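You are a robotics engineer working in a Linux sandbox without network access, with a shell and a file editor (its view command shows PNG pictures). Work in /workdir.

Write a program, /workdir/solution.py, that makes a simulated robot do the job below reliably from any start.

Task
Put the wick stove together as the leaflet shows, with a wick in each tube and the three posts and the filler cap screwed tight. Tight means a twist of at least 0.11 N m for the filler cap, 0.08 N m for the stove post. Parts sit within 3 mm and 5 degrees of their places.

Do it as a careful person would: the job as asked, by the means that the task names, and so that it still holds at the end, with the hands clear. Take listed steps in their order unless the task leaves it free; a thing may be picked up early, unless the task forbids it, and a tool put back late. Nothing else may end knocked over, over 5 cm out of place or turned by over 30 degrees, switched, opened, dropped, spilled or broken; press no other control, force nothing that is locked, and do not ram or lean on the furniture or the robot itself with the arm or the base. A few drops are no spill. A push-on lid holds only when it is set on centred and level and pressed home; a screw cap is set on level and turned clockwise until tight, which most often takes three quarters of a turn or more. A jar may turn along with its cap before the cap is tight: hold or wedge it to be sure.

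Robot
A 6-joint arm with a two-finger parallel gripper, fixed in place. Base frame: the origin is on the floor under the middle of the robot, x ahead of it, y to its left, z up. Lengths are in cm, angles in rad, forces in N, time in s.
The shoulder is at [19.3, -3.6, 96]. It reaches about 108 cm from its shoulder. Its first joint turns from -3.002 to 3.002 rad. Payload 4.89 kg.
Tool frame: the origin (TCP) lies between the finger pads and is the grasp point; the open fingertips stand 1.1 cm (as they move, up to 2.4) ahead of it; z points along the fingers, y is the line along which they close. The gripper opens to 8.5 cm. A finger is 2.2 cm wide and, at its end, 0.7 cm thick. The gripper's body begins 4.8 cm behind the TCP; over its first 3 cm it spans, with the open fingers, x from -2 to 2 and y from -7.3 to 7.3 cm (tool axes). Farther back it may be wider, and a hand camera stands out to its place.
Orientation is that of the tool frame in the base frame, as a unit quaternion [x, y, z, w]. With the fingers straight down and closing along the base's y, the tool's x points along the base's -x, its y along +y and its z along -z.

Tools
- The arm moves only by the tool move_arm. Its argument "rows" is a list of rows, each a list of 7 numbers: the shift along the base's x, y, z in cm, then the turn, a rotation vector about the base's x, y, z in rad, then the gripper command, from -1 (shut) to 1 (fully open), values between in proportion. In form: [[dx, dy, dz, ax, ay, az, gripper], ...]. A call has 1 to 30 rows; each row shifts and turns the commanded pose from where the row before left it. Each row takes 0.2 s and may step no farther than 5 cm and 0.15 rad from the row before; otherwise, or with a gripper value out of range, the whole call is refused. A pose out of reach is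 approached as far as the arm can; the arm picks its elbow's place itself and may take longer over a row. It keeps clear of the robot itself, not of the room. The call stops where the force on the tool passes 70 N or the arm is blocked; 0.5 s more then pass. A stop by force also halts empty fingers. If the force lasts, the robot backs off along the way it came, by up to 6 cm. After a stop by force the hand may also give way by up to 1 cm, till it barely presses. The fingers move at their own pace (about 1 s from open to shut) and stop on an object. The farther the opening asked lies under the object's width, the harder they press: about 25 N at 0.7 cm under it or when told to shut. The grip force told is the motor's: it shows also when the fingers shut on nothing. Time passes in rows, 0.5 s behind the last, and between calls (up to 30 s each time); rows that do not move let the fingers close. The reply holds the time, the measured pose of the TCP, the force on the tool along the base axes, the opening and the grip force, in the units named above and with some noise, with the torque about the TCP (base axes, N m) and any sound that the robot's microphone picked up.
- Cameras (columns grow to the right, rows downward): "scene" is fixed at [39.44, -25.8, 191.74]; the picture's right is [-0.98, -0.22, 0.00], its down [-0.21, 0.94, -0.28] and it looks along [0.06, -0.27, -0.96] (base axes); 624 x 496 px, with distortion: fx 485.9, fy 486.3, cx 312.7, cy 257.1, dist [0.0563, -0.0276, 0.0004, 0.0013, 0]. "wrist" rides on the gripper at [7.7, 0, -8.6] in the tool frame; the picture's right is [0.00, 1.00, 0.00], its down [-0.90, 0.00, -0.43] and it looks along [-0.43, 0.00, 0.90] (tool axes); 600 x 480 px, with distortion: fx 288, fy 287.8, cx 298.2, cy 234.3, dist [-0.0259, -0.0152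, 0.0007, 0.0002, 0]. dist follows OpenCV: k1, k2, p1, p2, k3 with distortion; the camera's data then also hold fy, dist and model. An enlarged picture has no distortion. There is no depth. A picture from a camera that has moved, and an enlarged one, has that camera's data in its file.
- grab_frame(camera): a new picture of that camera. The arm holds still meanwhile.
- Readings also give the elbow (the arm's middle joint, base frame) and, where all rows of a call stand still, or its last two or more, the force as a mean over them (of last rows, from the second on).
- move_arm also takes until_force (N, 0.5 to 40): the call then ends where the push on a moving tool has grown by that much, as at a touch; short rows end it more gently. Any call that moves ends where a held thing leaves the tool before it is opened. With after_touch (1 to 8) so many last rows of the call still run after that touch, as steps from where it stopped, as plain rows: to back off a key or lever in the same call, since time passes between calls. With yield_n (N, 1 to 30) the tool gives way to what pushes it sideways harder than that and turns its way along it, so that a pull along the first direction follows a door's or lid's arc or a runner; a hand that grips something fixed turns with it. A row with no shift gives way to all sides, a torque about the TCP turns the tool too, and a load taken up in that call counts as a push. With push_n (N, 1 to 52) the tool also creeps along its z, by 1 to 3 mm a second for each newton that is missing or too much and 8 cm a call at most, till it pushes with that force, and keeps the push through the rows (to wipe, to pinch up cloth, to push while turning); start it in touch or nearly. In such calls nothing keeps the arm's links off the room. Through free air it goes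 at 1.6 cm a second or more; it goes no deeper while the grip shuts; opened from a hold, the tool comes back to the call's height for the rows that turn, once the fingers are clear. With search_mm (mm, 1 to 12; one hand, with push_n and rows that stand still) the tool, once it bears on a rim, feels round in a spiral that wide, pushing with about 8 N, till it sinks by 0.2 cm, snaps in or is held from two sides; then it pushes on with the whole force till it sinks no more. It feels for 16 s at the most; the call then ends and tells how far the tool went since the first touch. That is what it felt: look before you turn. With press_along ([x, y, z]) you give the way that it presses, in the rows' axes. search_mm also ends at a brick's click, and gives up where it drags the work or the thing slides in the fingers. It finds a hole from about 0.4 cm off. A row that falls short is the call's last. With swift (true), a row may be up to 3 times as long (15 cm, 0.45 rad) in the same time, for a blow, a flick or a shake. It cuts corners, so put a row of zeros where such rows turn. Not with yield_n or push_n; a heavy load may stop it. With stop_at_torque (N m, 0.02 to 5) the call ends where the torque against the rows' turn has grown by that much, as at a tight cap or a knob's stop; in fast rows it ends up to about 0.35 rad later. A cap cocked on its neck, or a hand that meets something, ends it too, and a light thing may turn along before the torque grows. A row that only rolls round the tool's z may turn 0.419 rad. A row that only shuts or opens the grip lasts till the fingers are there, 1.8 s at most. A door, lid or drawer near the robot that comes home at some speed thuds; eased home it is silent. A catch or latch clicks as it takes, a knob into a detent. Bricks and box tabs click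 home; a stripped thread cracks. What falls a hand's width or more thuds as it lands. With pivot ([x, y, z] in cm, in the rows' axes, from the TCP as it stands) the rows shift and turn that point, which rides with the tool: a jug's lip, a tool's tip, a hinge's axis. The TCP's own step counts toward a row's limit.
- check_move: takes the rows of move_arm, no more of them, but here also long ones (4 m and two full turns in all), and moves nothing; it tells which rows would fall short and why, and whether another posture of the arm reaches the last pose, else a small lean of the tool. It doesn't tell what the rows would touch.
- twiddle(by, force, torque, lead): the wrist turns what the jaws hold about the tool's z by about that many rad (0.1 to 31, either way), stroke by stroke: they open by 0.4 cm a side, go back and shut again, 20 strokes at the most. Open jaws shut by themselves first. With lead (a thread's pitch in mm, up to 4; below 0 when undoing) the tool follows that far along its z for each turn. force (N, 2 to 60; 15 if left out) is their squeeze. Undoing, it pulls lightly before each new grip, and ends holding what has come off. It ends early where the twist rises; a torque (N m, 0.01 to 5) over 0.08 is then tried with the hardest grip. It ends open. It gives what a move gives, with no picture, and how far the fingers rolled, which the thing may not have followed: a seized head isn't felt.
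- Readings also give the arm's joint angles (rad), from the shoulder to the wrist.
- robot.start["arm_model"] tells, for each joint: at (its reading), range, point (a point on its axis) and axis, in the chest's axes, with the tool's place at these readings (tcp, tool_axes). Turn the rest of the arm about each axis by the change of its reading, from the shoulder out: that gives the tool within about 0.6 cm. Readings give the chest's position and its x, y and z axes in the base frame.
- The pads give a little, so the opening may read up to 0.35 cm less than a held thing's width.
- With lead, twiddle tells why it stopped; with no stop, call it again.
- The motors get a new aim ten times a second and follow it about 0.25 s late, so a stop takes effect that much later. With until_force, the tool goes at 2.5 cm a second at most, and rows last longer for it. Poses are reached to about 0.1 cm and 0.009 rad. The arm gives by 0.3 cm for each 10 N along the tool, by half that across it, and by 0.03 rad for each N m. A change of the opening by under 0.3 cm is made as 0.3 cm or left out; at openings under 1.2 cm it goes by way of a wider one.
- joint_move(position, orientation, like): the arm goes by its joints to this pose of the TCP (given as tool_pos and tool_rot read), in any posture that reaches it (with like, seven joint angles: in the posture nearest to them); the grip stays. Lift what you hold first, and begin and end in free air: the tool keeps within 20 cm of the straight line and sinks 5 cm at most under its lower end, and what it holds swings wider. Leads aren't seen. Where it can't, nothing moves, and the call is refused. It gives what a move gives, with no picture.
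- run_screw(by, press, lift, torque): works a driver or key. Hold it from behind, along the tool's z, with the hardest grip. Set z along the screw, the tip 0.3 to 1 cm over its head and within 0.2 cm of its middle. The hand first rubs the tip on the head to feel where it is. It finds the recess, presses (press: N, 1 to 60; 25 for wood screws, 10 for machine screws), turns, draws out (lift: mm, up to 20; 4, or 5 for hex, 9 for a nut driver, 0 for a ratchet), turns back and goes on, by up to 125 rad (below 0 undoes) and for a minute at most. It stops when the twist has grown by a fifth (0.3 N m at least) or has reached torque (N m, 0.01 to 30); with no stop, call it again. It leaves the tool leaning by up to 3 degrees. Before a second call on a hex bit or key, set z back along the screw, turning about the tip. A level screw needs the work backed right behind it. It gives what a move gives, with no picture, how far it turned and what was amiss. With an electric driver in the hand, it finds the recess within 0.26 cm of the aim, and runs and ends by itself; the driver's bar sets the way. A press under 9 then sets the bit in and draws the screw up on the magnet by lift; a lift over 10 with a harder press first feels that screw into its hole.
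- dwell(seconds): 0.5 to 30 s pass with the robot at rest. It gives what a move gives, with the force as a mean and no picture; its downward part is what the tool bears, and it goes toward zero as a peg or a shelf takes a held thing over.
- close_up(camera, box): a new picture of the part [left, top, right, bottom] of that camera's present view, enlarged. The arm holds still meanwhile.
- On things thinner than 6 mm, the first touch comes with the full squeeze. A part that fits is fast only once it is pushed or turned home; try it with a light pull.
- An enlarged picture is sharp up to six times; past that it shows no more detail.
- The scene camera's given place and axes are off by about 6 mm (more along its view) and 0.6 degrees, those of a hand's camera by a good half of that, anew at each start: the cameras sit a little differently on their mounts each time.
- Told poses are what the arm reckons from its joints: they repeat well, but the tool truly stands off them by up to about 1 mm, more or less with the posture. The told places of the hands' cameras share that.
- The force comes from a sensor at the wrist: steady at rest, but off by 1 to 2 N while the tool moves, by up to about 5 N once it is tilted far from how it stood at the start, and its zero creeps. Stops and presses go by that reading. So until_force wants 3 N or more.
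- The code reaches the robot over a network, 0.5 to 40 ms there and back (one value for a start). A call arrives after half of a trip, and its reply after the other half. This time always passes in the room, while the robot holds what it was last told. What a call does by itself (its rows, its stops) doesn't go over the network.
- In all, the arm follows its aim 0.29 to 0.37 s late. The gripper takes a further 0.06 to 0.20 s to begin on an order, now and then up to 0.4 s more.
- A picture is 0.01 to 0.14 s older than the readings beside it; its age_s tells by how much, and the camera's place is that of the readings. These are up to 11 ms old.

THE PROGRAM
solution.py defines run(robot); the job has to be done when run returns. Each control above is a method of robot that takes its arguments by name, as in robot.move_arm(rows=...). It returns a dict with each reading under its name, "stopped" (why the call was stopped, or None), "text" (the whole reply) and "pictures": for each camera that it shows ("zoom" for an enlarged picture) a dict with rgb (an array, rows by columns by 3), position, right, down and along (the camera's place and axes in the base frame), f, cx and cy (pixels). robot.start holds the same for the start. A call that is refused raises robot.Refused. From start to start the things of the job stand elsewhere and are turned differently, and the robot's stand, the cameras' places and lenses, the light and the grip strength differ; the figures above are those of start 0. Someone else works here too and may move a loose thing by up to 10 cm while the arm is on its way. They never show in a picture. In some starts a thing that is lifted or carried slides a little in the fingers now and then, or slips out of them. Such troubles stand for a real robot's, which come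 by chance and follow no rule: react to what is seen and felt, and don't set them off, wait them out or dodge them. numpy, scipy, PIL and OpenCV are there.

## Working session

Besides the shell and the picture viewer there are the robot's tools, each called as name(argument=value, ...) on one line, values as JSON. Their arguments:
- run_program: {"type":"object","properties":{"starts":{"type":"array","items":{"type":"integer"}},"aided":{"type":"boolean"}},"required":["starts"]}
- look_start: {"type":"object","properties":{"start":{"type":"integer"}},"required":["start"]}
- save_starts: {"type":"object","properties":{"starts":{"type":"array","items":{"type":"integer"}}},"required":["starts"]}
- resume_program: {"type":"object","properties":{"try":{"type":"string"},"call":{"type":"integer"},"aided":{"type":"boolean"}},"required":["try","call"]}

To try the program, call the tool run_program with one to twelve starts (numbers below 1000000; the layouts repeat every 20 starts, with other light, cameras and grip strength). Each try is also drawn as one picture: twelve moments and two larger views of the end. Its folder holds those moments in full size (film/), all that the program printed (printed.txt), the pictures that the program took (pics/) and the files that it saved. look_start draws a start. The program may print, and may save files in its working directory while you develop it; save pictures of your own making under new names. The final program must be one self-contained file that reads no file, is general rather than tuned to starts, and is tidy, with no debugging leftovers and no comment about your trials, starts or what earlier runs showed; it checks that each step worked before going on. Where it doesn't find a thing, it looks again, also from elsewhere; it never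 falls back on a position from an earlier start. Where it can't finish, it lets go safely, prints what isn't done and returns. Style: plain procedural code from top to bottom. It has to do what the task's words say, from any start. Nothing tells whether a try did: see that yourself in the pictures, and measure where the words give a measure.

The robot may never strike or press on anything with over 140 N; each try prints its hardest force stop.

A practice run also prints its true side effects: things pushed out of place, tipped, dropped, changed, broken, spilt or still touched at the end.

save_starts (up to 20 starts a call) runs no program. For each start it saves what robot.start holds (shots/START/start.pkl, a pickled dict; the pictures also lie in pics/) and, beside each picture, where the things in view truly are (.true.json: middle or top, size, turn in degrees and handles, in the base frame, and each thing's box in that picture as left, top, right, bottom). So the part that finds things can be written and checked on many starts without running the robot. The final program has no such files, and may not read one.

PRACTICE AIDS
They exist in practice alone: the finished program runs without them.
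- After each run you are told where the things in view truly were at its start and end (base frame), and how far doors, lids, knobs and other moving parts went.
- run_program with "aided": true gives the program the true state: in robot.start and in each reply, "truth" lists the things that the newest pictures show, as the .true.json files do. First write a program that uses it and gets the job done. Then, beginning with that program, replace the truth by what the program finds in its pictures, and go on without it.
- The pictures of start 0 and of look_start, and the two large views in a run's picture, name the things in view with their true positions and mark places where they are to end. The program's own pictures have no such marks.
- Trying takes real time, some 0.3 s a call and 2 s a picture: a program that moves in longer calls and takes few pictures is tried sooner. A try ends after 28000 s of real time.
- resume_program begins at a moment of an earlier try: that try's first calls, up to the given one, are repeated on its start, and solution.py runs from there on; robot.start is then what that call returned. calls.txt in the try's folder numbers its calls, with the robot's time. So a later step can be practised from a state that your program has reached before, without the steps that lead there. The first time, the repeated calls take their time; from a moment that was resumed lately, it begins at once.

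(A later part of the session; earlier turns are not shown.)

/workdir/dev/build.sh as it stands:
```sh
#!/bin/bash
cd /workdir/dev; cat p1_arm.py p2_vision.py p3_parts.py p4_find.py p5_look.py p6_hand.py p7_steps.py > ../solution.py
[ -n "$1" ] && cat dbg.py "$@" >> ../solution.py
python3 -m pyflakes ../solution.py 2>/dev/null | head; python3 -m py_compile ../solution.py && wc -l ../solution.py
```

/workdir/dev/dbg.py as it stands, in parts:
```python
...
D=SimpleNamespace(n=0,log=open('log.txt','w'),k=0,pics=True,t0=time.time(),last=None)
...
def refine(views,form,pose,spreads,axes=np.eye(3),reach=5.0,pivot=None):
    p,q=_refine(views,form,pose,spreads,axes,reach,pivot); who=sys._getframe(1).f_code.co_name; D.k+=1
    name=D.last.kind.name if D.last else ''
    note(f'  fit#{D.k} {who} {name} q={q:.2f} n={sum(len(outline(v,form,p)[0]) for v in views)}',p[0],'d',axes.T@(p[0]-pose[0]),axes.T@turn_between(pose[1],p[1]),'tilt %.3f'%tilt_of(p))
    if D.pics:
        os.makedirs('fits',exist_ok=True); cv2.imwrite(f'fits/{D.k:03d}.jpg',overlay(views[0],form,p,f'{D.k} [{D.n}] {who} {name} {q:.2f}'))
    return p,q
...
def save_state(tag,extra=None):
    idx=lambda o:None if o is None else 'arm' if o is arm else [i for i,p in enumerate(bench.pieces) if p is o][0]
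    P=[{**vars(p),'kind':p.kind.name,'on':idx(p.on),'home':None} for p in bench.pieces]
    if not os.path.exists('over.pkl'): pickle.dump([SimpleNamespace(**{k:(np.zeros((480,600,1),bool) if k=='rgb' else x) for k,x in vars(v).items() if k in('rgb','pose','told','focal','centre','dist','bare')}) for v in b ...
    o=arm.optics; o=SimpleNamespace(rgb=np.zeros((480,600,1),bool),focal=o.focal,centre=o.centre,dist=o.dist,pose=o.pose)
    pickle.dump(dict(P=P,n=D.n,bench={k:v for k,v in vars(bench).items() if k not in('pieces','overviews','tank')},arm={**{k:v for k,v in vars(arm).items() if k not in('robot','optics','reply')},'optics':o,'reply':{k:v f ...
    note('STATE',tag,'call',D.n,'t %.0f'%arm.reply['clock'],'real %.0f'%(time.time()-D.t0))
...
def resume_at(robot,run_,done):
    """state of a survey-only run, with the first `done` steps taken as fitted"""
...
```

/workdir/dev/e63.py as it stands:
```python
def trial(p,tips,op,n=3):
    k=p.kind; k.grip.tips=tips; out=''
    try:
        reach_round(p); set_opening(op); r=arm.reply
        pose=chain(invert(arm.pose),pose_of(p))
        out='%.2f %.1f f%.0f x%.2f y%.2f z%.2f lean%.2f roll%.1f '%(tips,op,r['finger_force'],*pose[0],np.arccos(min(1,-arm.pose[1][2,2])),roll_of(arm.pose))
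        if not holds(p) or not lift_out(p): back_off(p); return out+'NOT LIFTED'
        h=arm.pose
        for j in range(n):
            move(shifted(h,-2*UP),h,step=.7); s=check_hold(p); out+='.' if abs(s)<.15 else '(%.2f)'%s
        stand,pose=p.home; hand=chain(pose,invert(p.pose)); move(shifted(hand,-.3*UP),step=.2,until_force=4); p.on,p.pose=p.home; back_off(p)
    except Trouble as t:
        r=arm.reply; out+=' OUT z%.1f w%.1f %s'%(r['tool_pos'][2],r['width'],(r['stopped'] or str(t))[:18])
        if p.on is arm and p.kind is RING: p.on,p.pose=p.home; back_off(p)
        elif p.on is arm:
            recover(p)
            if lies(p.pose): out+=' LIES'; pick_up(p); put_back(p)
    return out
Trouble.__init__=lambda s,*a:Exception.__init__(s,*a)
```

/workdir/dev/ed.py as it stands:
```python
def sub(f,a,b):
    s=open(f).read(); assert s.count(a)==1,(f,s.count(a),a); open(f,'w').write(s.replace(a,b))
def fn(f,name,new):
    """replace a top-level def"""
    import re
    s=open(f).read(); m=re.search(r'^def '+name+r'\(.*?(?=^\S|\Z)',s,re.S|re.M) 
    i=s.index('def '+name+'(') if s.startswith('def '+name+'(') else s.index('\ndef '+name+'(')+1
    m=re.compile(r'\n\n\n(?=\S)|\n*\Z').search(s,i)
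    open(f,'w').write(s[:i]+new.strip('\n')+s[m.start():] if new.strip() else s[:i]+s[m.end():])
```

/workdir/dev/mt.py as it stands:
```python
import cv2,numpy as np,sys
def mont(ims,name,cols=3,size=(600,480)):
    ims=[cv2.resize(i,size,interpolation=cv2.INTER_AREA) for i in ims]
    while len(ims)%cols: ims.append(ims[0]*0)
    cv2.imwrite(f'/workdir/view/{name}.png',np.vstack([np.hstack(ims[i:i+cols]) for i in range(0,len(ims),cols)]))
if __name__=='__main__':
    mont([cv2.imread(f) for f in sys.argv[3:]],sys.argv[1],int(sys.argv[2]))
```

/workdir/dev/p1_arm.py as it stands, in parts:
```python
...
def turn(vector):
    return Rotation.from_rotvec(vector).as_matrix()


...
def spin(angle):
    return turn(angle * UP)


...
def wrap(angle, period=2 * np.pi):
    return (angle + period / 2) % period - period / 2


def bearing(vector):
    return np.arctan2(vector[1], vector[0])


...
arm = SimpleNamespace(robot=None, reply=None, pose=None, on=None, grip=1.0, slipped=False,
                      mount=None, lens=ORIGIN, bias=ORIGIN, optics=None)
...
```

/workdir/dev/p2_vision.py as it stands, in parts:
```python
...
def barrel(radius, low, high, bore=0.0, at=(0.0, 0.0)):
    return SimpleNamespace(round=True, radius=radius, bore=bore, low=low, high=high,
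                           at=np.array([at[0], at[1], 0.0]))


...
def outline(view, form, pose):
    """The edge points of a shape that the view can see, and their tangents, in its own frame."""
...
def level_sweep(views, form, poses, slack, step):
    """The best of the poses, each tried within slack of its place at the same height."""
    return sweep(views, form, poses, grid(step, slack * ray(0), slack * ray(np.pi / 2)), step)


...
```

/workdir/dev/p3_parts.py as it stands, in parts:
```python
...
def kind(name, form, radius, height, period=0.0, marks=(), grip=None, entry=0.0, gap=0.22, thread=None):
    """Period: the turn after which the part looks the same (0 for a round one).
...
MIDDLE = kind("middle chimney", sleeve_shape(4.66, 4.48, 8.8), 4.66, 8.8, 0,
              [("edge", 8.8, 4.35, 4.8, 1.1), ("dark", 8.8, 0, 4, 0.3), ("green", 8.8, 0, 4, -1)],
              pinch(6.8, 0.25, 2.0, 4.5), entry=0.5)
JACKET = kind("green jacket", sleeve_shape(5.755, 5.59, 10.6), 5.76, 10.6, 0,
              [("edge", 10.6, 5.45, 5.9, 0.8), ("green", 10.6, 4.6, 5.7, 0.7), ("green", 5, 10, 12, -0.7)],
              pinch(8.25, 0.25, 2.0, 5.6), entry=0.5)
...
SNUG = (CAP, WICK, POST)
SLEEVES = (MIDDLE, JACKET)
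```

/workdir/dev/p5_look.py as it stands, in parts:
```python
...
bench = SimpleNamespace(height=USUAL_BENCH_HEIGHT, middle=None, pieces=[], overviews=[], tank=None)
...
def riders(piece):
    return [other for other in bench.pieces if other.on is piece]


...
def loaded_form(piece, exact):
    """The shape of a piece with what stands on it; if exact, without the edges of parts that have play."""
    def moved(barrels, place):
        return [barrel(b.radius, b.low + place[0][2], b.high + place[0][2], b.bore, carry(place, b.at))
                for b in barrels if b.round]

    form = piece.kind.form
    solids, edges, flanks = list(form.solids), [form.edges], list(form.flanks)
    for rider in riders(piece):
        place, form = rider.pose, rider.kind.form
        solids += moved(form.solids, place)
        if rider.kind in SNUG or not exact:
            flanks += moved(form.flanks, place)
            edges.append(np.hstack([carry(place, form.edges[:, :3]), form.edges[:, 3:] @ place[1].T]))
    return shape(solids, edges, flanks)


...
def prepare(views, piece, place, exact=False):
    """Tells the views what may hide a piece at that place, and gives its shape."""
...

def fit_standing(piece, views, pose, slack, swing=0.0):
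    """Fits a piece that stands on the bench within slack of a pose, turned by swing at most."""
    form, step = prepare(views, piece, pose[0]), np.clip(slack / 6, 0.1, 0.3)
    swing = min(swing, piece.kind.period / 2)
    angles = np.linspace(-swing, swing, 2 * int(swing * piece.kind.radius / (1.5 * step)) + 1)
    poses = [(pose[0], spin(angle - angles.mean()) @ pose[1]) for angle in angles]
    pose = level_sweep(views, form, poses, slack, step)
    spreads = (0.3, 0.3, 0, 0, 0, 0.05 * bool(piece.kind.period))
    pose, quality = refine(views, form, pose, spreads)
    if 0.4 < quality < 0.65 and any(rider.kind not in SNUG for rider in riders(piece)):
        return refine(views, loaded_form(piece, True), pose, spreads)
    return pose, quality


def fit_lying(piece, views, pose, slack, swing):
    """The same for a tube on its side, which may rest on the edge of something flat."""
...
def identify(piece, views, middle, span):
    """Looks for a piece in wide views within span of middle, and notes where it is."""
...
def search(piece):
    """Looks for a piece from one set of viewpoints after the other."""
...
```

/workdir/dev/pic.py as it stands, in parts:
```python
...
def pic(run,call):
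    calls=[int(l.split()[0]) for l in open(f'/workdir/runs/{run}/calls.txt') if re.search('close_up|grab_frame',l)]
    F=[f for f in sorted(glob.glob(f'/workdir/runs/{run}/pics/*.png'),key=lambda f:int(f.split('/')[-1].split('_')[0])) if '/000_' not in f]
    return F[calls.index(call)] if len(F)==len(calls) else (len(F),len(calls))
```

run_program(starts=[69,49,31])

```text
start 69: the program ran to its end; ended at 486 s after 265 calls; force stops 0; side effects: none; picture: runs/063_start69/film.png
truly, at the start (base frame, cm): stove tank middle [58.8, -58.6, 77.6], turned -132.0 degrees; burner plate middle [80.2, -46.9, 74.4], turned -128.0 degrees; stiff wick middle [73.1, -32.0, 76.3], turned -143.0 degrees; stiff wick middle [70.3, -34.2, 76.3], turned -143.0 degrees; stiff wick middle [67.4, -36.4, 76.3], turned -143.0 degrees; stiff wick middle [64.5, -38.6, 76.3], turned -143.0 degrees; stiff wick middle [75.4, -35.0, 76.3], turned -143.0 degrees; stiff wick middle [72.6, -37.2, 76.3], turned -143.0 degrees; stiff wick middle [69.7, -39.4, 76.3], turned -143.0 degrees; stiff wick middle [66.8, -41.6, 76.3], turned -143.0 degrees; narrow chimney middle [78.4, -24.4, 76.5], turned 145.0 degrees; middle chimney middle [44.3, -73.9, 77.4], turned -150.0 degrees; green jacket middle [39.4, -93.4, 78.3], turned -103.0 degrees; flame spreader middle [26.5, -83.9, 74.5], turned -132.0 degrees; pan ring middle [94.2, -33.4, 74.2], turned -41.0 degrees; filler cap middle [33.8, -61.8, 73.8], turned 39.0 degrees
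truly, at the end (base frame, cm): stove tank middle [58.8, -58.6, 77.6], turned -132.0 degrees; burner plate middle [80.2, -46.9, 74.4], turned -128.0 degrees; stiff wick middle [73.1, -32.0, 76.3], turned -143.0 degrees; stiff wick middle [70.3, -34.2, 76.3], turned -143.0 degrees; stiff wick middle [67.4, -36.4, 76.3], turned -143.0 degrees; stiff wick middle [64.5, -38.6, 76.3], turned -143.0 degrees; stiff wick middle [75.4, -35.0, 76.3], turned -143.0 degrees; stiff wick middle [72.6, -37.2, 76.3], turned -143.0 degrees; stiff wick middle [69.7, -39.4, 76.3], turned -143.0 degrees; stiff wick middle [66.8, -41.6, 76.3], turned -143.0 degrees; narrow chimney middle [77.9, -24.6, 76.5], turned 154.0 degrees; middle chimney middle [44.3, -73.9, 77.4], turned -150.0 degrees; green jacket middle [39.4, -93.4, 78.3], turned -103.0 degrees; flame spreader middle [26.5, -83.9, 74.5], turned -132.0 degrees; pan ring middle [94.2, -33.4, 74.2], turned -41.0 degrees; filler cap middle [33.8, -61.8, 73.8], turned 39.0 degrees
4.40 0.0 f39 x-0.01 y0.05 z6.41 lean0.00 roll0.2 ...
4.40 0.0 f38 x-0.06 y-0.02 z6.41 lean0.00 roll0.2 ...
4.40 0.0 f38 x0.06 y-0.03 z6.38 lean0.00 roll0.2 ...
4.40 0.0 f39 x-0.03 y-0.02 z6.39 lean0.00 roll0.2 ...
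4.40 0.0 f38 x-0.01 y-0.04 z6.40 lean0.00 roll0.2 NOT LIFTED
4.40 0.0 f38 x-0.01 y0.04 z6.44 lean0.00 roll0.2 ...
4.40 0.0 f39 x0.04 y-0.07 z6.37 lean0.00 roll0.2 ...
4.40 0.0 f39 x-0.05 y-0.02 z6.37 lean0.01 roll0.2 ...
4.40 0.0 f39 x-0.03 y-0.03 z6.42 lean0.00 roll0.2 ...
4.40 0.0 f39 x0.03 y0.03 z6.41 lean0.00 roll0.2 . OUT z83.5 w5.5 the narrow chimney
4.40 0.0 f39 x0.04 y-0.03 z6.38 lean0.00 roll0.2 ...
4.40 0.0 f39 x0.00 y0.02 z6.32 lean0.00 roll0.2 ...

start 49: the program ran to its end; ended at 468 s after 262 calls; force stops 0; side effects: none; picture: runs/063_start49/film.png
truly, at the start (base frame, cm): stove tank middle [58.8, -58.6, 77.6], turned -132.0 degrees; burner plate middle [80.2, -46.9, 74.4], turned -128.0 degrees; stiff wick middle [73.1, -32.0, 76.3], turned -143.0 degrees; stiff wick middle [70.3, -34.2, 76.3], turned -143.0 degrees; stiff wick middle [67.4, -36.4, 76.3], turned -143.0 degrees; stiff wick middle [64.5, -38.6, 76.3], turned -143.0 degrees; stiff wick middle [75.4, -35.0, 76.3], turned -143.0 degrees; stiff wick middle [72.6, -37.2, 76.3], turned -143.0 degrees; stiff wick middle [69.7, -39.4, 76.3], turned -143.0 degrees; stiff wick middle [66.8, -41.6, 76.3], turned -143.0 degrees; narrow chimney middle [78.4, -24.4, 76.5], turned 145.0 degrees; middle chimney middle [44.3, -73.9, 77.4], turned -150.0 degrees; green jacket middle [39.4, -93.4, 78.3], turned -103.0 degrees; flame spreader middle [26.5, -83.9, 74.5], turned -132.0 degrees; pan ring middle [94.2, -33.4, 74.2], turned -41.0 degrees; filler cap middle [33.8, -61.8, 73.8], turned 39.0 degrees
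truly, at the end (base frame, cm): stove tank middle [58.8, -58.6, 77.6], turned -132.0 degrees; burner plate middle [80.2, -46.9, 74.4], turned -128.0 degrees; stiff wick middle [73.1, -32.0, 76.3], turned -143.0 degrees; stiff wick middle [70.3, -34.2, 76.3], turned -143.0 degrees; stiff wick middle [67.4, -36.4, 76.3], turned -143.0 degrees; stiff wick middle [64.5, -38.6, 76.3], turned -143.0 degrees; stiff wick middle [75.4, -35.0, 76.3], turned -143.0 degrees; stiff wick middle [72.6, -37.2, 76.3], turned -143.0 degrees; stiff wick middle [69.7, -39.4, 76.3], turned -143.0 degrees; stiff wick middle [66.8, -41.6, 76.3], turned -143.0 degrees; narrow chimney middle [78.3, -24.5, 76.5], turned 146.0 degrees; middle chimney middle [44.3, -73.9, 77.4], turned -150.0 degrees; green jacket middle [39.4, -93.4, 78.3], turned -103.0 degrees; flame spreader middle [26.5, -83.9, 74.5], turned -132.0 degrees; pan ring middle [94.2, -33.4, 74.2], turned -41.0 degrees; filler cap middle [33.8, -61.8, 73.8], turned 39.0 degrees
4.40 0.0 f33 x0.03 y-0.05 z6.44 lean0.00 roll0.2 ...
4.40 0.0 f33 x0.05 y-0.01 z6.43 lean0.00 roll0.2 ...
4.40 0.0 f33 x-0.06 y-0.01 z6.37 lean0.00 roll0.2 ...
4.40 0.0 f33 x0.02 y-0.04 z6.36 lean0.00 roll0.2 ...
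4.40 0.0 f33 x0.00 y0.04 z6.38 lean0.00 roll0.2 ...
4.40 0.0 f33 x0.00 y0.02 z6.40 lean0.00 roll0.2 ...
4.40 0.0 f33 x-0.03 y0.02 z6.39 lean0.00 roll0.2 ...
4.40 0.0 f33 x0.01 y0.05 z6.31 lean0.00 roll0.2 ...
4.40 0.0 f33 x0.02 y0.01 z6.40 lean0.00 roll0.2 ...
4.40 0.0 f33 x-0.01 y-0.06 z6.39 lean0.00 roll0.2 ...
4.40 0.0 f34 x0.02 y0.03 z6.34 lean0.00 roll0.2 ...
4.40 0.0 f33 x-0.02 y0.02 z6.33 lean0.00 roll0.2 ...

start 31: the program ran to its end; ended at 469 s after 265 calls; force stops 0; side effects: none; picture: runs/063_start31/film.png
truly, at the start (base frame, cm): stove tank middle [55.0, -55.2, 77.6], turned -139.0 degrees; burner plate middle [71.4, -42.2, 74.4], turned -130.0 degrees; stiff wick middle [63.9, -26.7, 76.3], turned -134.0 degrees; stiff wick middle [61.4, -29.3, 76.3], turned -134.0 degrees; stiff wick middle [58.8, -31.9, 76.3], turned -134.0 degrees; stiff wick middle [56.3, -34.5, 76.3], turned -134.0 degrees; stiff wick middle [66.6, -29.4, 76.3], turned -134.0 degrees; stiff wick middle [64.1, -32.0, 76.3], turned -134.0 degrees; stiff wick middle [61.6, -34.5, 76.3], turned -134.0 degrees; stiff wick middle [59.0, -37.1, 76.3], turned -134.0 degrees; narrow chimney middle [69.8, -18.5, 76.5], turned 56.0 degrees; middle chimney middle [43.0, -69.5, 77.4], turned 112.0 degrees; green jacket middle [43.3, -91.7, 78.3], turned -38.0 degrees; flame spreader middle [24.8, -82.0, 74.5], turned 33.0 degrees; pan ring middle [86.6, -28.7, 74.2], turned -118.0 degrees; filler cap middle [50.4, -37.2, 73.8], turned 73.0 degrees
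truly, at the end (base frame, cm): stove tank middle [55.0, -55.2, 77.6], turned -139.0 degrees; burner plate middle [71.4, -42.2, 74.4], turned -130.0 degrees; stiff wick middle [63.9, -26.7, 76.3], turned -134.0 degrees; stiff wick middle [61.4, -29.3, 76.3], turned -134.0 degrees; stiff wick middle [58.8, -31.9, 76.3], turned -134.0 degrees; stiff wick middle [56.3, -34.5, 76.3], turned -134.0 degrees; stiff wick middle [61.6, -34.5, 76.3], turned -134.0 degrees; stiff wick middle [59.0, -37.1, 76.3], turned -134.0 degrees; narrow chimney middle [76.5, -13.3, 76.5], turned 60.0 degrees; middle chimney middle [43.0, -69.5, 77.4], turned 112.0 degrees; green jacket middle [43.3, -91.7, 78.3], turned -38.0 degrees; flame spreader middle [24.8, -82.0, 74.5], turned 33.0 degrees; pan ring middle [86.6, -28.7, 74.2], turned -118.0 degrees; filler cap middle [50.4, -37.2, 73.8], turned 73.0 degrees; stove post middle [35.0, -58.9, 80.9], turned -141.0 degrees; stove post middle [31.1, -62.1, 80.9], turned -141.0 degrees
4.40 0.0 f33 x0.02 y0.01 z6.37 lean0.00 roll0.5 ...
4.40 0.0 f33 x0.00 y-0.03 z6.40 lean0.00 roll0.5 ...
4.40 0.0 f34 x-0.01 y0.01 z6.39 lean0.00 roll0.5 ...
4.40 0.0 f34 x0.04 y-0.06 z6.43 lean0.00 roll0.5 ...
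4.40 0.0 f34 x-0.01 y0.03 z6.36 lean0.00 roll0.5 ...
4.40 0.0 f25 x0.03 y0.00 z6.33 lean0.01 roll0.5 NOT LIFTED
4.40 0.0 f34 x0.01 y-0.04 z6.35 lean0.00 roll0.1 ...
4.40 0.0 f33 x-0.02 y-0.03 z6.34 lean0.00 roll0.1 ...
4.40 0.0 f33 x0.03 y-0.03 z6.43 lean0.00 roll0.1 ...
4.40 0.0 f34 x0.01 y-0.02 z6.30 lean0.00 roll0.1 ...
4.40 0.0 f33 x-0.01 y-0.03 z6.45 lean0.00 roll0.1 ...
4.40 0.0 f33 x-0.02 y-0.00 z6.40 lean0.00 roll-0.9 ...
```

```bash
cd /workdir
sed -i 's/move(shifted(h,-2\*UP),h,step=.7)/move(shifted(h,(2 if k is RING else -2)*UP),h,step=.7)/' dev/e63.py
cat > dev/e64.py <<'E'
def run(robot):
    p=resume_at(robot,'057_start74',17)[0]; D.pics=False; R={}
    for tips,op in ((.25,0),(.6,0),(.25,0),(.75,0))*10:
        o=trial(p,tips,op); R.setdefault(tips,[]).append('X' if 'OUT' in o else 'n' if 'NOT' in o else 's' if '(' in o else '.')
    for k,v in R.items(): print(k,''.join(v))
E
dev/build.sh e63.py e64.py
```

```text
1646 ../solution.py
```

resume_program(try="056_start74", call=563)

```text
start 74: the program ran to its end; ended at 2576 s after 754 calls; force stops 0; side effects: none; picture: runs/064_start74/film.png
truly, at the start (base frame, cm): stove tank middle [40.6, -49.6, 77.6], turned -138.0 degrees; burner plate middle [61.6, -40.2, 74.4], turned 60.0 degrees; stiff wick middle [49.3, -21.8, 76.3], turned -133.0 degrees; stiff wick middle [46.8, -24.4, 76.3], turned -133.0 degrees; stiff wick middle [44.4, -27.1, 76.3], turned -133.0 degrees; stiff wick middle [41.9, -29.7, 76.3], turned -133.0 degrees; stiff wick middle [52.1, -24.4, 76.3], turned -133.0 degrees; stiff wick middle [49.6, -27.0, 76.3], turned -133.0 degrees; stiff wick middle [47.2, -29.7, 76.3], turned -133.0 degrees; stiff wick middle [44.7, -32.3, 76.3], turned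 -133.0 degrees; narrow chimney middle [62.2, -12.2, 76.5], turned -29.0 degrees; middle chimney middle [29.0, -68.1, 77.4], turned -107.0 degrees; green jacket middle [40.4, -78.5, 78.3], turned 29.0 degrees; flame spreader middle [5.0, -73.3, 74.5], turned -33.0 degrees; pan ring middle [74.6, -22.5, 74.2], turned -40.0 degrees; filler cap middle [11.9, -56.7, 73.8], turned 47.0 degrees
truly, at the end (base frame, cm): stove tank middle [40.6, -49.6, 77.6], turned -138.0 degrees; burner plate middle [40.6, -49.7, 82.4], turned 42.0 degrees; stiff wick middle [44.0, -48.3, 81.8], turned 10.0 degrees; narrow chimney middle [40.5, -49.6, 84.9], turned -110.0 degrees; middle chimney middle [40.5, -49.5, 85.8], turned -48.0 degrees; green jacket middle [40.6, -49.7, 86.7], turned 115.0 degrees; flame spreader middle [40.5, -49.6, 89.1], turned -125.0 degrees; pan ring middle [74.7, -22.0, 74.2], turned -35.0 degrees; filler cap middle [35.2, -43.7, 80.1], turned 4.0 degrees; stove post middle [43.1, -41.8, 86.7], turned -152.0 degrees; stove post middle [46.1, -55.6, 86.7], turned 107.0 degrees; stove post middle [32.6, -51.3, 86.7], turned -25.0 degrees; wick block middle [47.0, -27.0, 74.3], turned -133.0 degrees; folded small t-shirt middle [87.7, -0.4, 76.1], turned -134.0 degrees; folded small t-shirt middle [87.8, -0.1, 74.0], turned -136.0 degrees; leaflet middle [74.9, -64.5, 86.3], turned -143.0 degrees
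0.25 ..X.n.......s.......
0.6 ...X......
0.75 ..........
```

```bash
cd /workdir; cat > dev/e64.py <<'E'
def run(robot):
    p=resume_at(robot,'057_start74',17)[0]; D.pics=False; R={}
    for tips,op in ((.25,0),(.6,0))*8:
        o=trial(p,tips,op); R.setdefault(tips,[]).append('X' if 'OUT' in o else 'n' if 'NOT' in o else 's' if '(' in o else '.')
    for k,v in R.items(): print(k,''.join(v))
E
dev/build.sh e63.py e64.py; sed -n 558,564p runs/056_start74/calls.txt
```

```text
1646 ../solution.py
558 1172.9 s twiddle
559 1174.6 s move_arm
560 1175.5 s move_arm
561 1175.5 s close_up
562 1175.6 s close_up
563 1177.3 s move_arm
564 1181.4 s move_arm
```

resume_program(try="056_start74", call=560)

```text
start 74: the program ran to its end; ended at 1713 s after 276 calls; force stops 0; side effects: none; picture: runs/065_start74/film.png
truly, at the start (base frame, cm): stove tank middle [40.6, -49.6, 77.6], turned -138.0 degrees; burner plate middle [61.6, -40.2, 74.4], turned 60.0 degrees; stiff wick middle [49.3, -21.8, 76.3], turned -133.0 degrees; stiff wick middle [46.8, -24.4, 76.3], turned -133.0 degrees; stiff wick middle [44.4, -27.1, 76.3], turned -133.0 degrees; stiff wick middle [41.9, -29.7, 76.3], turned -133.0 degrees; stiff wick middle [52.1, -24.4, 76.3], turned -133.0 degrees; stiff wick middle [49.6, -27.0, 76.3], turned -133.0 degrees; stiff wick middle [47.2, -29.7, 76.3], turned -133.0 degrees; stiff wick middle [44.7, -32.3, 76.3], turned -133.0 degrees; narrow chimney middle [62.2, -12.2, 76.5], turned -29.0 degrees; middle chimney middle [29.0, -68.1, 77.4], turned -107.0 degrees; green jacket middle [40.4, -78.5, 78.3], turned 29.0 degrees; flame spreader middle [5.0, -73.3, 74.5], turned -33.0 degrees; pan ring middle [74.6, -22.5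, 74.2], turned -40.0 degrees; filler cap middle [11.9, -56.7, 73.8], turned 47.0 degrees
truly, at the end (base frame, cm): stove tank middle [40.6, -49.6, 77.6], turned -138.0 degrees; burner plate middle [40.6, -49.7, 82.4], turned 42.0 degrees; stiff wick middle [44.0, -48.3, 81.8], turned 10.0 degrees; narrow chimney middle [40.5, -49.6, 84.9], turned -110.0 degrees; middle chimney middle [40.5, -49.5, 85.8], turned -48.0 degrees; green jacket middle [40.6, -49.7, 86.7], turned 115.0 degrees; flame spreader middle [40.5, -49.6, 89.1], turned -125.0 degrees; pan ring middle [75.0, -22.7, 74.2], turned -39.0 degrees; filler cap middle [35.2, -43.7, 80.1], turned 4.0 degrees; stove post middle [43.1, -41.8, 86.7], turned -152.0 degrees; stove post middle [46.1, -55.6, 86.7], turned 107.0 degrees; stove post middle [32.6, -51.3, 86.7], turned -25.0 degrees; wick block middle [47.0, -27.0, 74.3], turned -133.0 degrees; folded small t-shirt middle [87.7, -0.4, 76.1], turned -134.0 degrees; folded small t-shirt middle [87.8, -0.1, 74.0], turned -136.0 degrees; leaflet middle [74.9, -64.5, 86.3], turned -143.0 degrees
0.25 XX.nX...
0.6 X.X.....
```

```bash
cd /workdir
cat > dev/off.py <<'E'
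"""offline helpers: exec after building the parts"""
import json,glob,pickle,re,sys,os
def build(extra=''):
    G={}
    src=''.join(open(f'/workdir/dev/{n}.py').read() for n in 'p1_arm p2_vision p3_parts p4_find p5_look p6_hand p7_steps'.split())
    exec(src+extra,G); return G
def state(G,run,tag,done=None):
    from types import SimpleNamespace as NS
    G['bench'].pieces[:]=[]; steps=G['lay_out'](); B=G['bench']; arm=G['arm']
    idx=[[k for k,p in enumerate(B.pieces) if p is s][0] for s in steps]; K={p.kind.name:p.kind for p in B.pieces}
    S=pickle.load(open(f'/workdir/runs/{run}/state_{tag}.pkl','rb'))
    B.overviews=pickle.load(open(f'/workdir/runs/{run}/over.pkl','rb')); vars(B).update(S['bench']); vars(arm).update(S['arm'])
    B.pieces[:]=[NS(**{'blocked':[],'doubts':[],'home':None,**p,'lost':None,'kind':K[p['kind']]}) for p in S['P']]
    for p in B.pieces: p.on=None if p.on is None else arm if p.on=='arm' else B.pieces[p.on]
    B.tank=B.pieces[0]
    for i in idx[:done or 0]: p=B.pieces[i]; p.on,p.pose=B.tank,p.seat
    return S['n']
def view(G,f,width=8.5):
    import cv2,numpy as np
    P=json.load(open(f[:-4]+'.json')); P['rgb']=cv2.imread(f)[...,::-1]; arm=G['arm']
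    class R:
        def grab_frame(s,**k): return {'pictures':{'wrist':P}}
        def close_up(s,**k): return {'pictures':{'zoom':P}}
    arm.robot=R(); arm.reply['width']=width
    return G['look'](None if 'wrist' in f else np.array([[50.,-50,75]]))
def pics(run):
    calls=[int(l.split()[0]) for l in open(f'/workdir/runs/{run}/calls.txt') if re.search('close_up|grab_frame',l)]
    F=[f for f in sorted(glob.glob(f'/workdir/runs/{run}/pics/*.png'),key=lambda f:int(f.split('/')[-1].split('_')[0])) if '/000_' not in f]
    return dict(zip(calls,F))
def overlay(G,v,form,pose,label=''):
    import cv2,numpy as np
    im=(v.rgb[...,::-1]*1.25).clip(0,255).astype(np.uint8).copy(); P,_=G['outline'](v,form,pose)
    if len(P):
        for u in G['project'](v,G['carry'](pose,P)): cv2.circle(im,tuple(int(x) for x in np.round(u*16)),14,(255,0,255),-1,cv2.LINE_AA,4)
    cv2.putText(im,label,(5,20),0,.65,(0,255,255),2); return im
E
cat > dev/t20.py <<'E'
from off import *
import numpy as np
from mt import mont
G=build(); globals().update({k:v for k,v in G.items() if k not in('view','state')})
state(G,'058_start70','survey',14); t=bench.tank; R='/workdir/runs/056_start70/pics/'; ims=[]
p0=t.pose
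for f in ('503_zoom','505_zoom','538_zoom','548_zoom'):
    v=view(G,R+f+'.png'); p,q=fit_standing(t,[v],p0,.9,.08); print(f,'%.2f'%q,p[0]-p0[0],np.degrees(bearing(p[1][:,0])-bearing(p0[1][:,0])).round(1))
    for ex in (False,True):
        form=loaded_form(t,ex); print('  ',ex,[('%.2f'%refine([v],form,(p0[0],spin(a)@p0[1]),(.3,.3,0,0,0,.05))[1]) for a in (0,.2,.6,.785,2.094,3.14)],len(outline(v,form,p0)[0]))
        if f<'506': ims.append(overlay(G,v,form,p0))
for f in sorted(glob.glob(R+'5[0-6]*wrist.png')):
    v=view(G,f); ok=identify(t,[v],p0[0],14); print(f[-13:],ok and ((t.pose[0]-p0[0]).round(2),np.degrees(wrap(bearing(t.pose[1][:,0])-bearing(p0[1][:,0]))).round(1))); t.pose=p0
mont(ims,'a',2)
E
cd dev; python3 t20.py
```

```text
503_zoom 0.52 [-0.03553317 -0.00150807  0.        ] 0.3
   False ['0.58', '0.47', '0.46', '0.53', '0.50', '0.55'] 1138
   True ['0.53', '0.16', '0.17', '0.36', '0.25', '0.40'] 385
505_zoom 0.56 [-0.02499205  0.03145757  0.        ] 0.5
   False ['0.57', '0.45', '0.45', '0.53', '0.51', '0.55'] 1140
   True ['0.57', '0.17', '0.17', '0.34', '0.25', '0.42'] 386
538_zoom 0.53 [-0.02590124  0.02222745  0.        ] 0.4
   False ['0.57', '0.44', '0.48', '0.53', '0.50', '0.55'] 1145
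   True ['0.52', '0.12', '0.21', '0.31', '0.24', '0.34'] 389
548_zoom 0.59 [-0.01522347 -0.02013264  0.        ] 0.2
   False ['0.61', '0.49', '0.49', '0.55', '0.53', '0.56'] 1123
   True ['0.59', '0.27', '0.23', '0.42', '0.31', '0.44'] 368
504_wrist.png (array([-0.15,  0.03,  0.  ]), np.float64(0.1))
539_wrist.png (array([-0.28,  0.06,  0.  ]), np.float64(-0.5))
541_wrist.png (array([-0.08,  0.03,  0.  ]), np.float64(0.3))
543_wrist.png (array([-0.04, -0.05,  0.  ]), np.float64(0.4))
545_wrist.png (array([-0.04,  0.04,  0.  ]), np.float64(0.3))
549_wrist.png (array([-0.03, -0.1 ,  0.  ]), np.float64(0.1))
551_wrist.png (array([-0.11,  0.02,  0.  ]), np.float64(0.3))
553_wrist.png (array([-0.09, -0.06,  0.  ]), np.float64(0.4))
555_wrist.png (array([-0.  ,  0.08,  0.  ]), np.float64(0.0))
557_wrist.png (array([-0.14, -0.01,  0.  ]), np.float64(-0.3))
559_wrist.png (array([-0.2 ,  0.02,  0.  ]), np.float64(-0.3))
561_wrist.png (array([-0.22,  0.11,  0.  ]), np.float64(0.4))
564_wrist.png False
566_wrist.png (array([-0.2 ,  0.05,  0.  ]), np.float64(0.1))
568_wrist.png (array([-0.16,  0.03,  0.  ]), np.float64(119.4))
```

View /workdir/view/a.png

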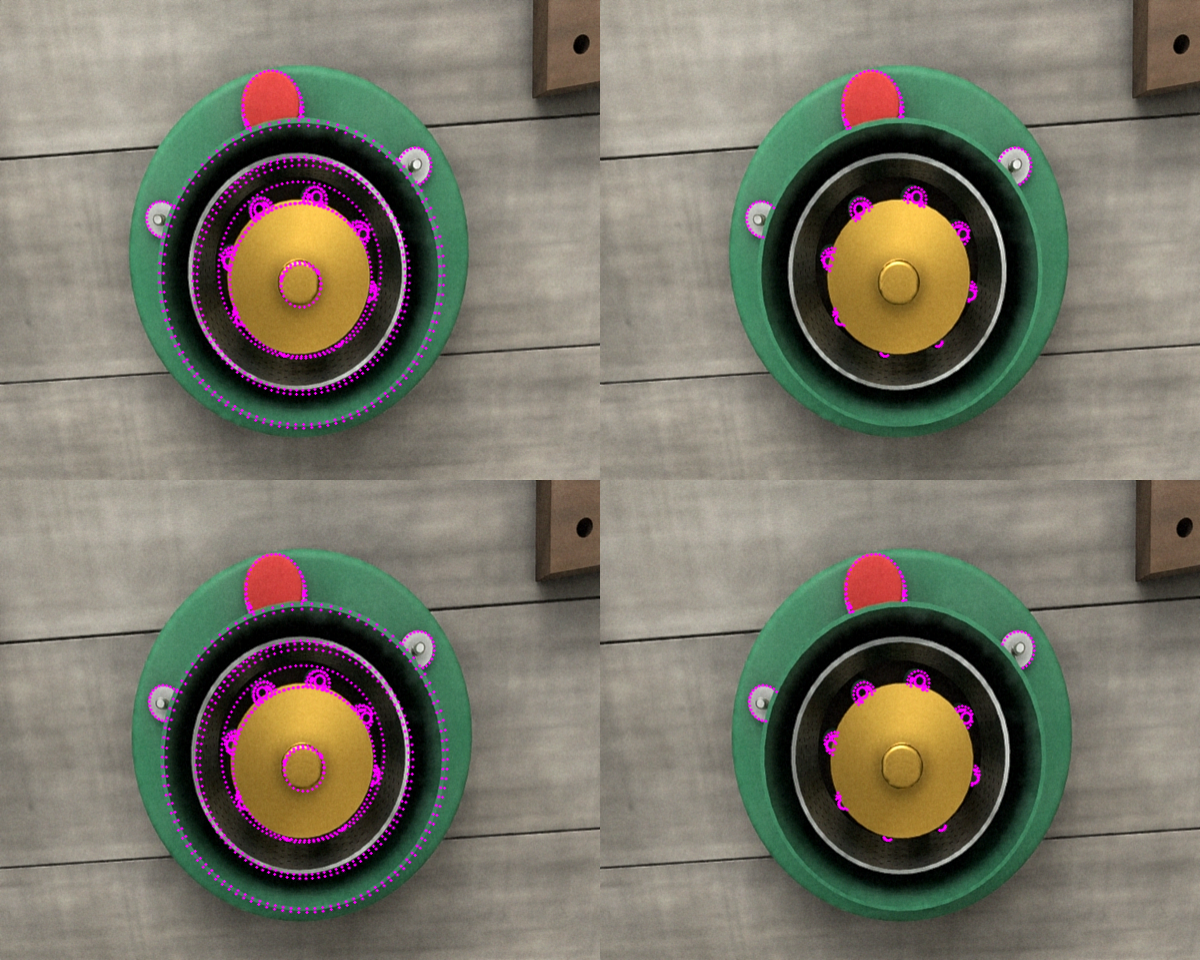

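```bash
cd /workdir/dev; cat ed.py; python3 - <<'E'
from ed import *
sub('p5_look.py','''        solids += moved(form.solids, place)
''','''        solids += moved(form.solids, place)
        if rider.kind in SLEEVES:
            solids += moved([barrel(rider.kind.radius, 0, SHADE)], place)
''')
sub('p3_parts.py','''SLEEVES = (MIDDLE, JACKET)
''','''SLEEVES = (MIDDLE, JACKET)
SHADE = 5.0  # up to this height it is too dark inside a sleeve to see edges
''')
fn('p5_look.py','fit_standing','''def fit_standing(piece, views, pose, slack, swing=0.0):
    """Fits a piece that stands on the bench within slack of a pose, turned by swing at most.

    Loose parts on it help to find its place, but only what is fast on it tells its turn.
    """
    form, step = prepare(views, piece, pose[0]), np.clip(slack / 6, 0.1, 0.3)
    swing, spreads = min(swing, piece.kind.period / 2), (0.3, 0.3, 0, 0, 0, 0.05 * bool(piece.kind.period))
    angles = np.linspace(-swing, swing, 2 * int(swing * piece.kind.radius / (1.5 * step)) + 1)
    turns = [spin(angle - angles.mean()) @ pose[1] for angle in angles]
    pose = level_sweep(views, form, [(pose[0], rotation) for rotation in turns], slack, step)
    if any(rider.kind not in SNUG for rider in riders(piece)):
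        form = loaded_form(piece, True)
        pose = level_sweep(views, form, [(pose[0], rotation) for rotation in turns], 0.45, 0.15)
    return refine(views, form, pose, spreads)
''')
E
python3 t20.py
```

```text
def sub(f,a,b):
    s=open(f).read(); assert s.count(a)==1,(f,s.count(a),a); open(f,'w').write(s.replace(a,b))
def fn(f,name,new):
    """replace a top-level def"""
    import re
    s=open(f).read(); m=re.search(r'^def '+name+r'\(.*?(?=^\S|\Z)',s,re.S|re.M) 
    i=s.index('def '+name+'(') if s.startswith('def '+name+'(') else s.index('\ndef '+name+'(')+1
    m=re.compile(r'\n\n\n(?=\S)|\n*\Z').search(s,i)
    open(f,'w').write(s[:i]+new.strip('\n')+s[m.start():] if new.strip() else s[:i]+s[m.end():])
503_zoom 0.95 [-0.03667098 -0.02103708  0.        ] 0.2
   False ['0.71', '0.60', '0.60', '0.63', '0.67', '0.64'] 679
   True ['0.95', '0.18', '0.11', '0.21', '0.77', '0.24'] 96
505_zoom 0.98 [-0.03680975 -0.01921589  0.        ] 0.2
   False ['0.71', '0.61', '0.61', '0.63', '0.69', '0.65'] 680
   True ['0.98', '0.23', '0.16', '0.23', '0.72', '0.21'] 97
538_zoom 0.92 [-0.04221792 -0.0141926   0.        ] 0.2
   False ['0.73', '0.60', '0.62', '0.64', '0.68', '0.66'] 685
   True ['0.92', '0.16', '0.17', '0.24', '0.74', '0.25'] 102
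548_zoom 0.92 [-0.01952201 -0.0126805   0.        ] 0.2
   False ['0.72', '0.64', '0.63', '0.63', '0.67', '0.67'] 666
   True ['0.92', '0.16', '0.20', '0.26', '0.52', '0.33'] 83
504_wrist.png (array([-0.08, -0.03,  0.  ]), np.float64(0.1))
539_wrist.png (array([-0.09, -0.02,  0.  ]), np.float64(0.2))
541_wrist.png (array([-0.08,  0.03,  0.  ]), np.float64(0.3))
543_wrist.png (array([-0.14,  0.25,  0.  ]), np.float64(-117.5))
545_wrist.png (array([-0.02,  0.07,  0.  ]), np.float64(120.1))
549_wrist.png (array([-0.04, -0.07,  0.  ]), np.float64(0.2))
551_wrist.png (array([-0.11,  0.02,  0.  ]), np.float64(0.3))
553_wrist.png (array([-0.1 , -0.01,  0.  ]), np.float64(-119.4))
555_wrist.png (array([-0.01,  0.09,  0.  ]), np.float64(120.1))
557_wrist.png (array([-0.06,  0.03,  0.  ]), np.float64(0.1))
559_wrist.png (array([-0.16, -0.01,  0.  ]), np.float64(-0.2))
561_wrist.png (array([-0.29,  0.04,  0.  ]), np.float64(-0.1))
564_wrist.png False
566_wrist.png (array([-0.17,  0.03,  0.  ]), np.float64(0.1))
568_wrist.png (array([-0.11, -0.02,  0.  ]), np.float64(119.8))
```

```bash
cd /workdir/dev; cat > t21.py <<'E'
from off import *
import numpy as np
from multiprocessing import Pool
def one(run):
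    G=build(); g=type('g',(),G); out=[]; P=pics(run); L=open(f'/workdir/runs/{run}/log.txt').read().split('\n')
    step=None; seen=set()
    for i,l in enumerate(L):
        m=re.match(r'\[(\d+)\] STEP (\d+)',l)
        if m:
            step=int(m.group(2)); k=0; hold=None
            if step in(6,3,18,19,20,4): state(G,run,f's{step}'); B=G['bench']; piece=B.pieces[step]; t=B.tank
        if step not in(6,3,18,19,20,4): continue
        m=re.match(r'\[(\d+)\]\s+fit#\d+ (\w+) (.*) q=(\S+) n=(\d+) \[(.*?)\]',l)
        if not m: continue
        n=int(m.group(1)); pos=np.array(m.group(6).split(),float)
        if m.group(2)=='check_hold':
            view(G,P[n],piece.kind.grip.width); G['put'](piece,(pos,t.pose[1]),G['arm']); hold=1
        if m.group(2)=='track_tank' and n not in seen:
            seen.add(n); last='sits_right' in ''.join(L[i+1:i+4]) and 'twiddle' not in ''.join(L[i+1:i+4])
            if last: piece.on,piece.pose=t,piece.seat
            v=view(G,P[n],piece.kind.grip.width+.8*last); r=[]
            for ex,a in ((True,0),(True,.3),(False,0)):
                form=G['prepare']([v],t,t.pose[0],ex)
                p,q=G['refine']([v],form,(t.pose[0],G['spin'](a)@t.pose[1]),(0.1,0.1,0.02,0,0,0.005),reach=7.0)
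                r+=[q,len(G['outline'](v,form,p)[0])]
                if ex and not a: d=np.linalg.norm(p[0]-pos); keep=p
            if r[0]>.5 and r[1]>40: t.pose=keep
            out.append((run,step,k,n,last,float(m.group(4)),int(m.group(5)),*r,d)); k+=1
    return out
if __name__=='__main__':
    runs=sorted(os.path.basename(d) for d in glob.glob('/workdir/runs/05[35]_*') if os.path.exists(d+'/state_s4.pkl'))
    R=sum(Pool(6).map(one,runs),[]); pickle.dump(R,open('/tmp/t21.pkl','wb'))
    for s in (6,3,18,19,20,4):
        for last in (False,True):
            A=np.array([r[5:] for r in R if r[1]==s and r[4]==last]); pc=lambda c:np.percentile(A[:,c],[0,5,50]).round(2)
            print(s,last,len(A),'old q',pc(0),'| new q',pc(2),'n',pc(3),'| wrong max %.2f'%A[A[:,5]>40,4].max(initial=0),'| loose',pc(6),'| d',np.percentile(A[:,8],[50,95,100]).round(2))
    for r in R:
        if r[7]<.55 and r[8]>40: print(r[:5],np.round(r[5:],2))
E
nproc; time python3 t21.py
```

```text
2
6 False 44 old q [0.75 0.77 0.84] | new q [0.74 0.75 0.84] n [ 71.  122.3 244. ] | wrong max 0.23 | loose [0.74 0.77 0.83] | d [0. 0. 0.]
6 True 44 old q [0.69 0.71 0.82] | new q [0.85 0.86 0.92] n [ 54.   79.8 123. ] | wrong max 0.19 | loose [0.54 0.58 0.67] | d [0.01 0.02 0.03]
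3 False 45 old q [0.72 0.79 0.89] | new q [0.79 0.85 0.91] n [ 31.   54.8 117. ] | wrong max 0.22 | loose [0.53 0.56 0.67] | d [0.   0.01 0.02]
3 True 44 old q [0.68 0.71 0.8 ] | new q [0.77 0.83 0.92] n [ 53.   54.  114.5] | wrong max 0.24 | loose [0.46 0.51 0.64] | d [0.01 0.02 0.04]
18 False 66 old q [0.72 0.75 0.84] | new q [0.72 0.8  0.87] n [112. 126. 141.] | wrong max 0.20 | loose [0.57 0.6  0.71] | d [0.   0.01 0.02]
18 True 22 old q [0.65 0.68 0.81] | new q [0.79 0.82 0.88] n [171.  198.8 275.5] | wrong max 0.23 | loose [0.57 0.61 0.67] | d [0.01 0.02 0.04]
19 False 68 old q [0.   0.27 0.74] | new q [0.  0.  0.9] n [ 0.   0.  41.5] | wrong max 0.40 | loose [0.46 0.54 0.7 ] | d [0.01 0.09 0.24]
19 True 22 old q [0.56 0.61 0.76] | new q [0.77 0.8  0.91] n [123.  156.1 184. ] | wrong max 0.30 | loose [0.58 0.6  0.68] | d [0.01 0.02 0.02]
20 False 68 old q [0.63 0.69 0.82] | new q [0.63 0.7  0.85] n [109.   124.35 152.  ] | wrong max 0.25 | loose [0.58 0.61 0.74] | d [0.   0.01 0.01]
20 True 22 old q [0.69 0.76 0.82] | new q [0.79 0.79 0.87] n [300.  300.6 419. ] | wrong max 0.23 | loose [0.64 0.68 0.73] | d [0.   0.01 0.01]
4 False 47 old q [0.52 0.54 0.67] | new q [0.58 0.64 0.72] n [ 89.   91.6 151. ] | wrong max 0.36 | loose [0.51 0.54 0.64] | d [0.01 0.04 0.06]
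4 True 44 old q [0.5  0.51 0.67] | new q [0.59 0.62 0.71] n [ 77.   84.  155.5] | wrong max 0.25 | loose [0.49 0.5  0.58] | d [0.01 0.02 0.11]
real	1m46.567s
user	3m28.872s
sys	0m2.123s
```

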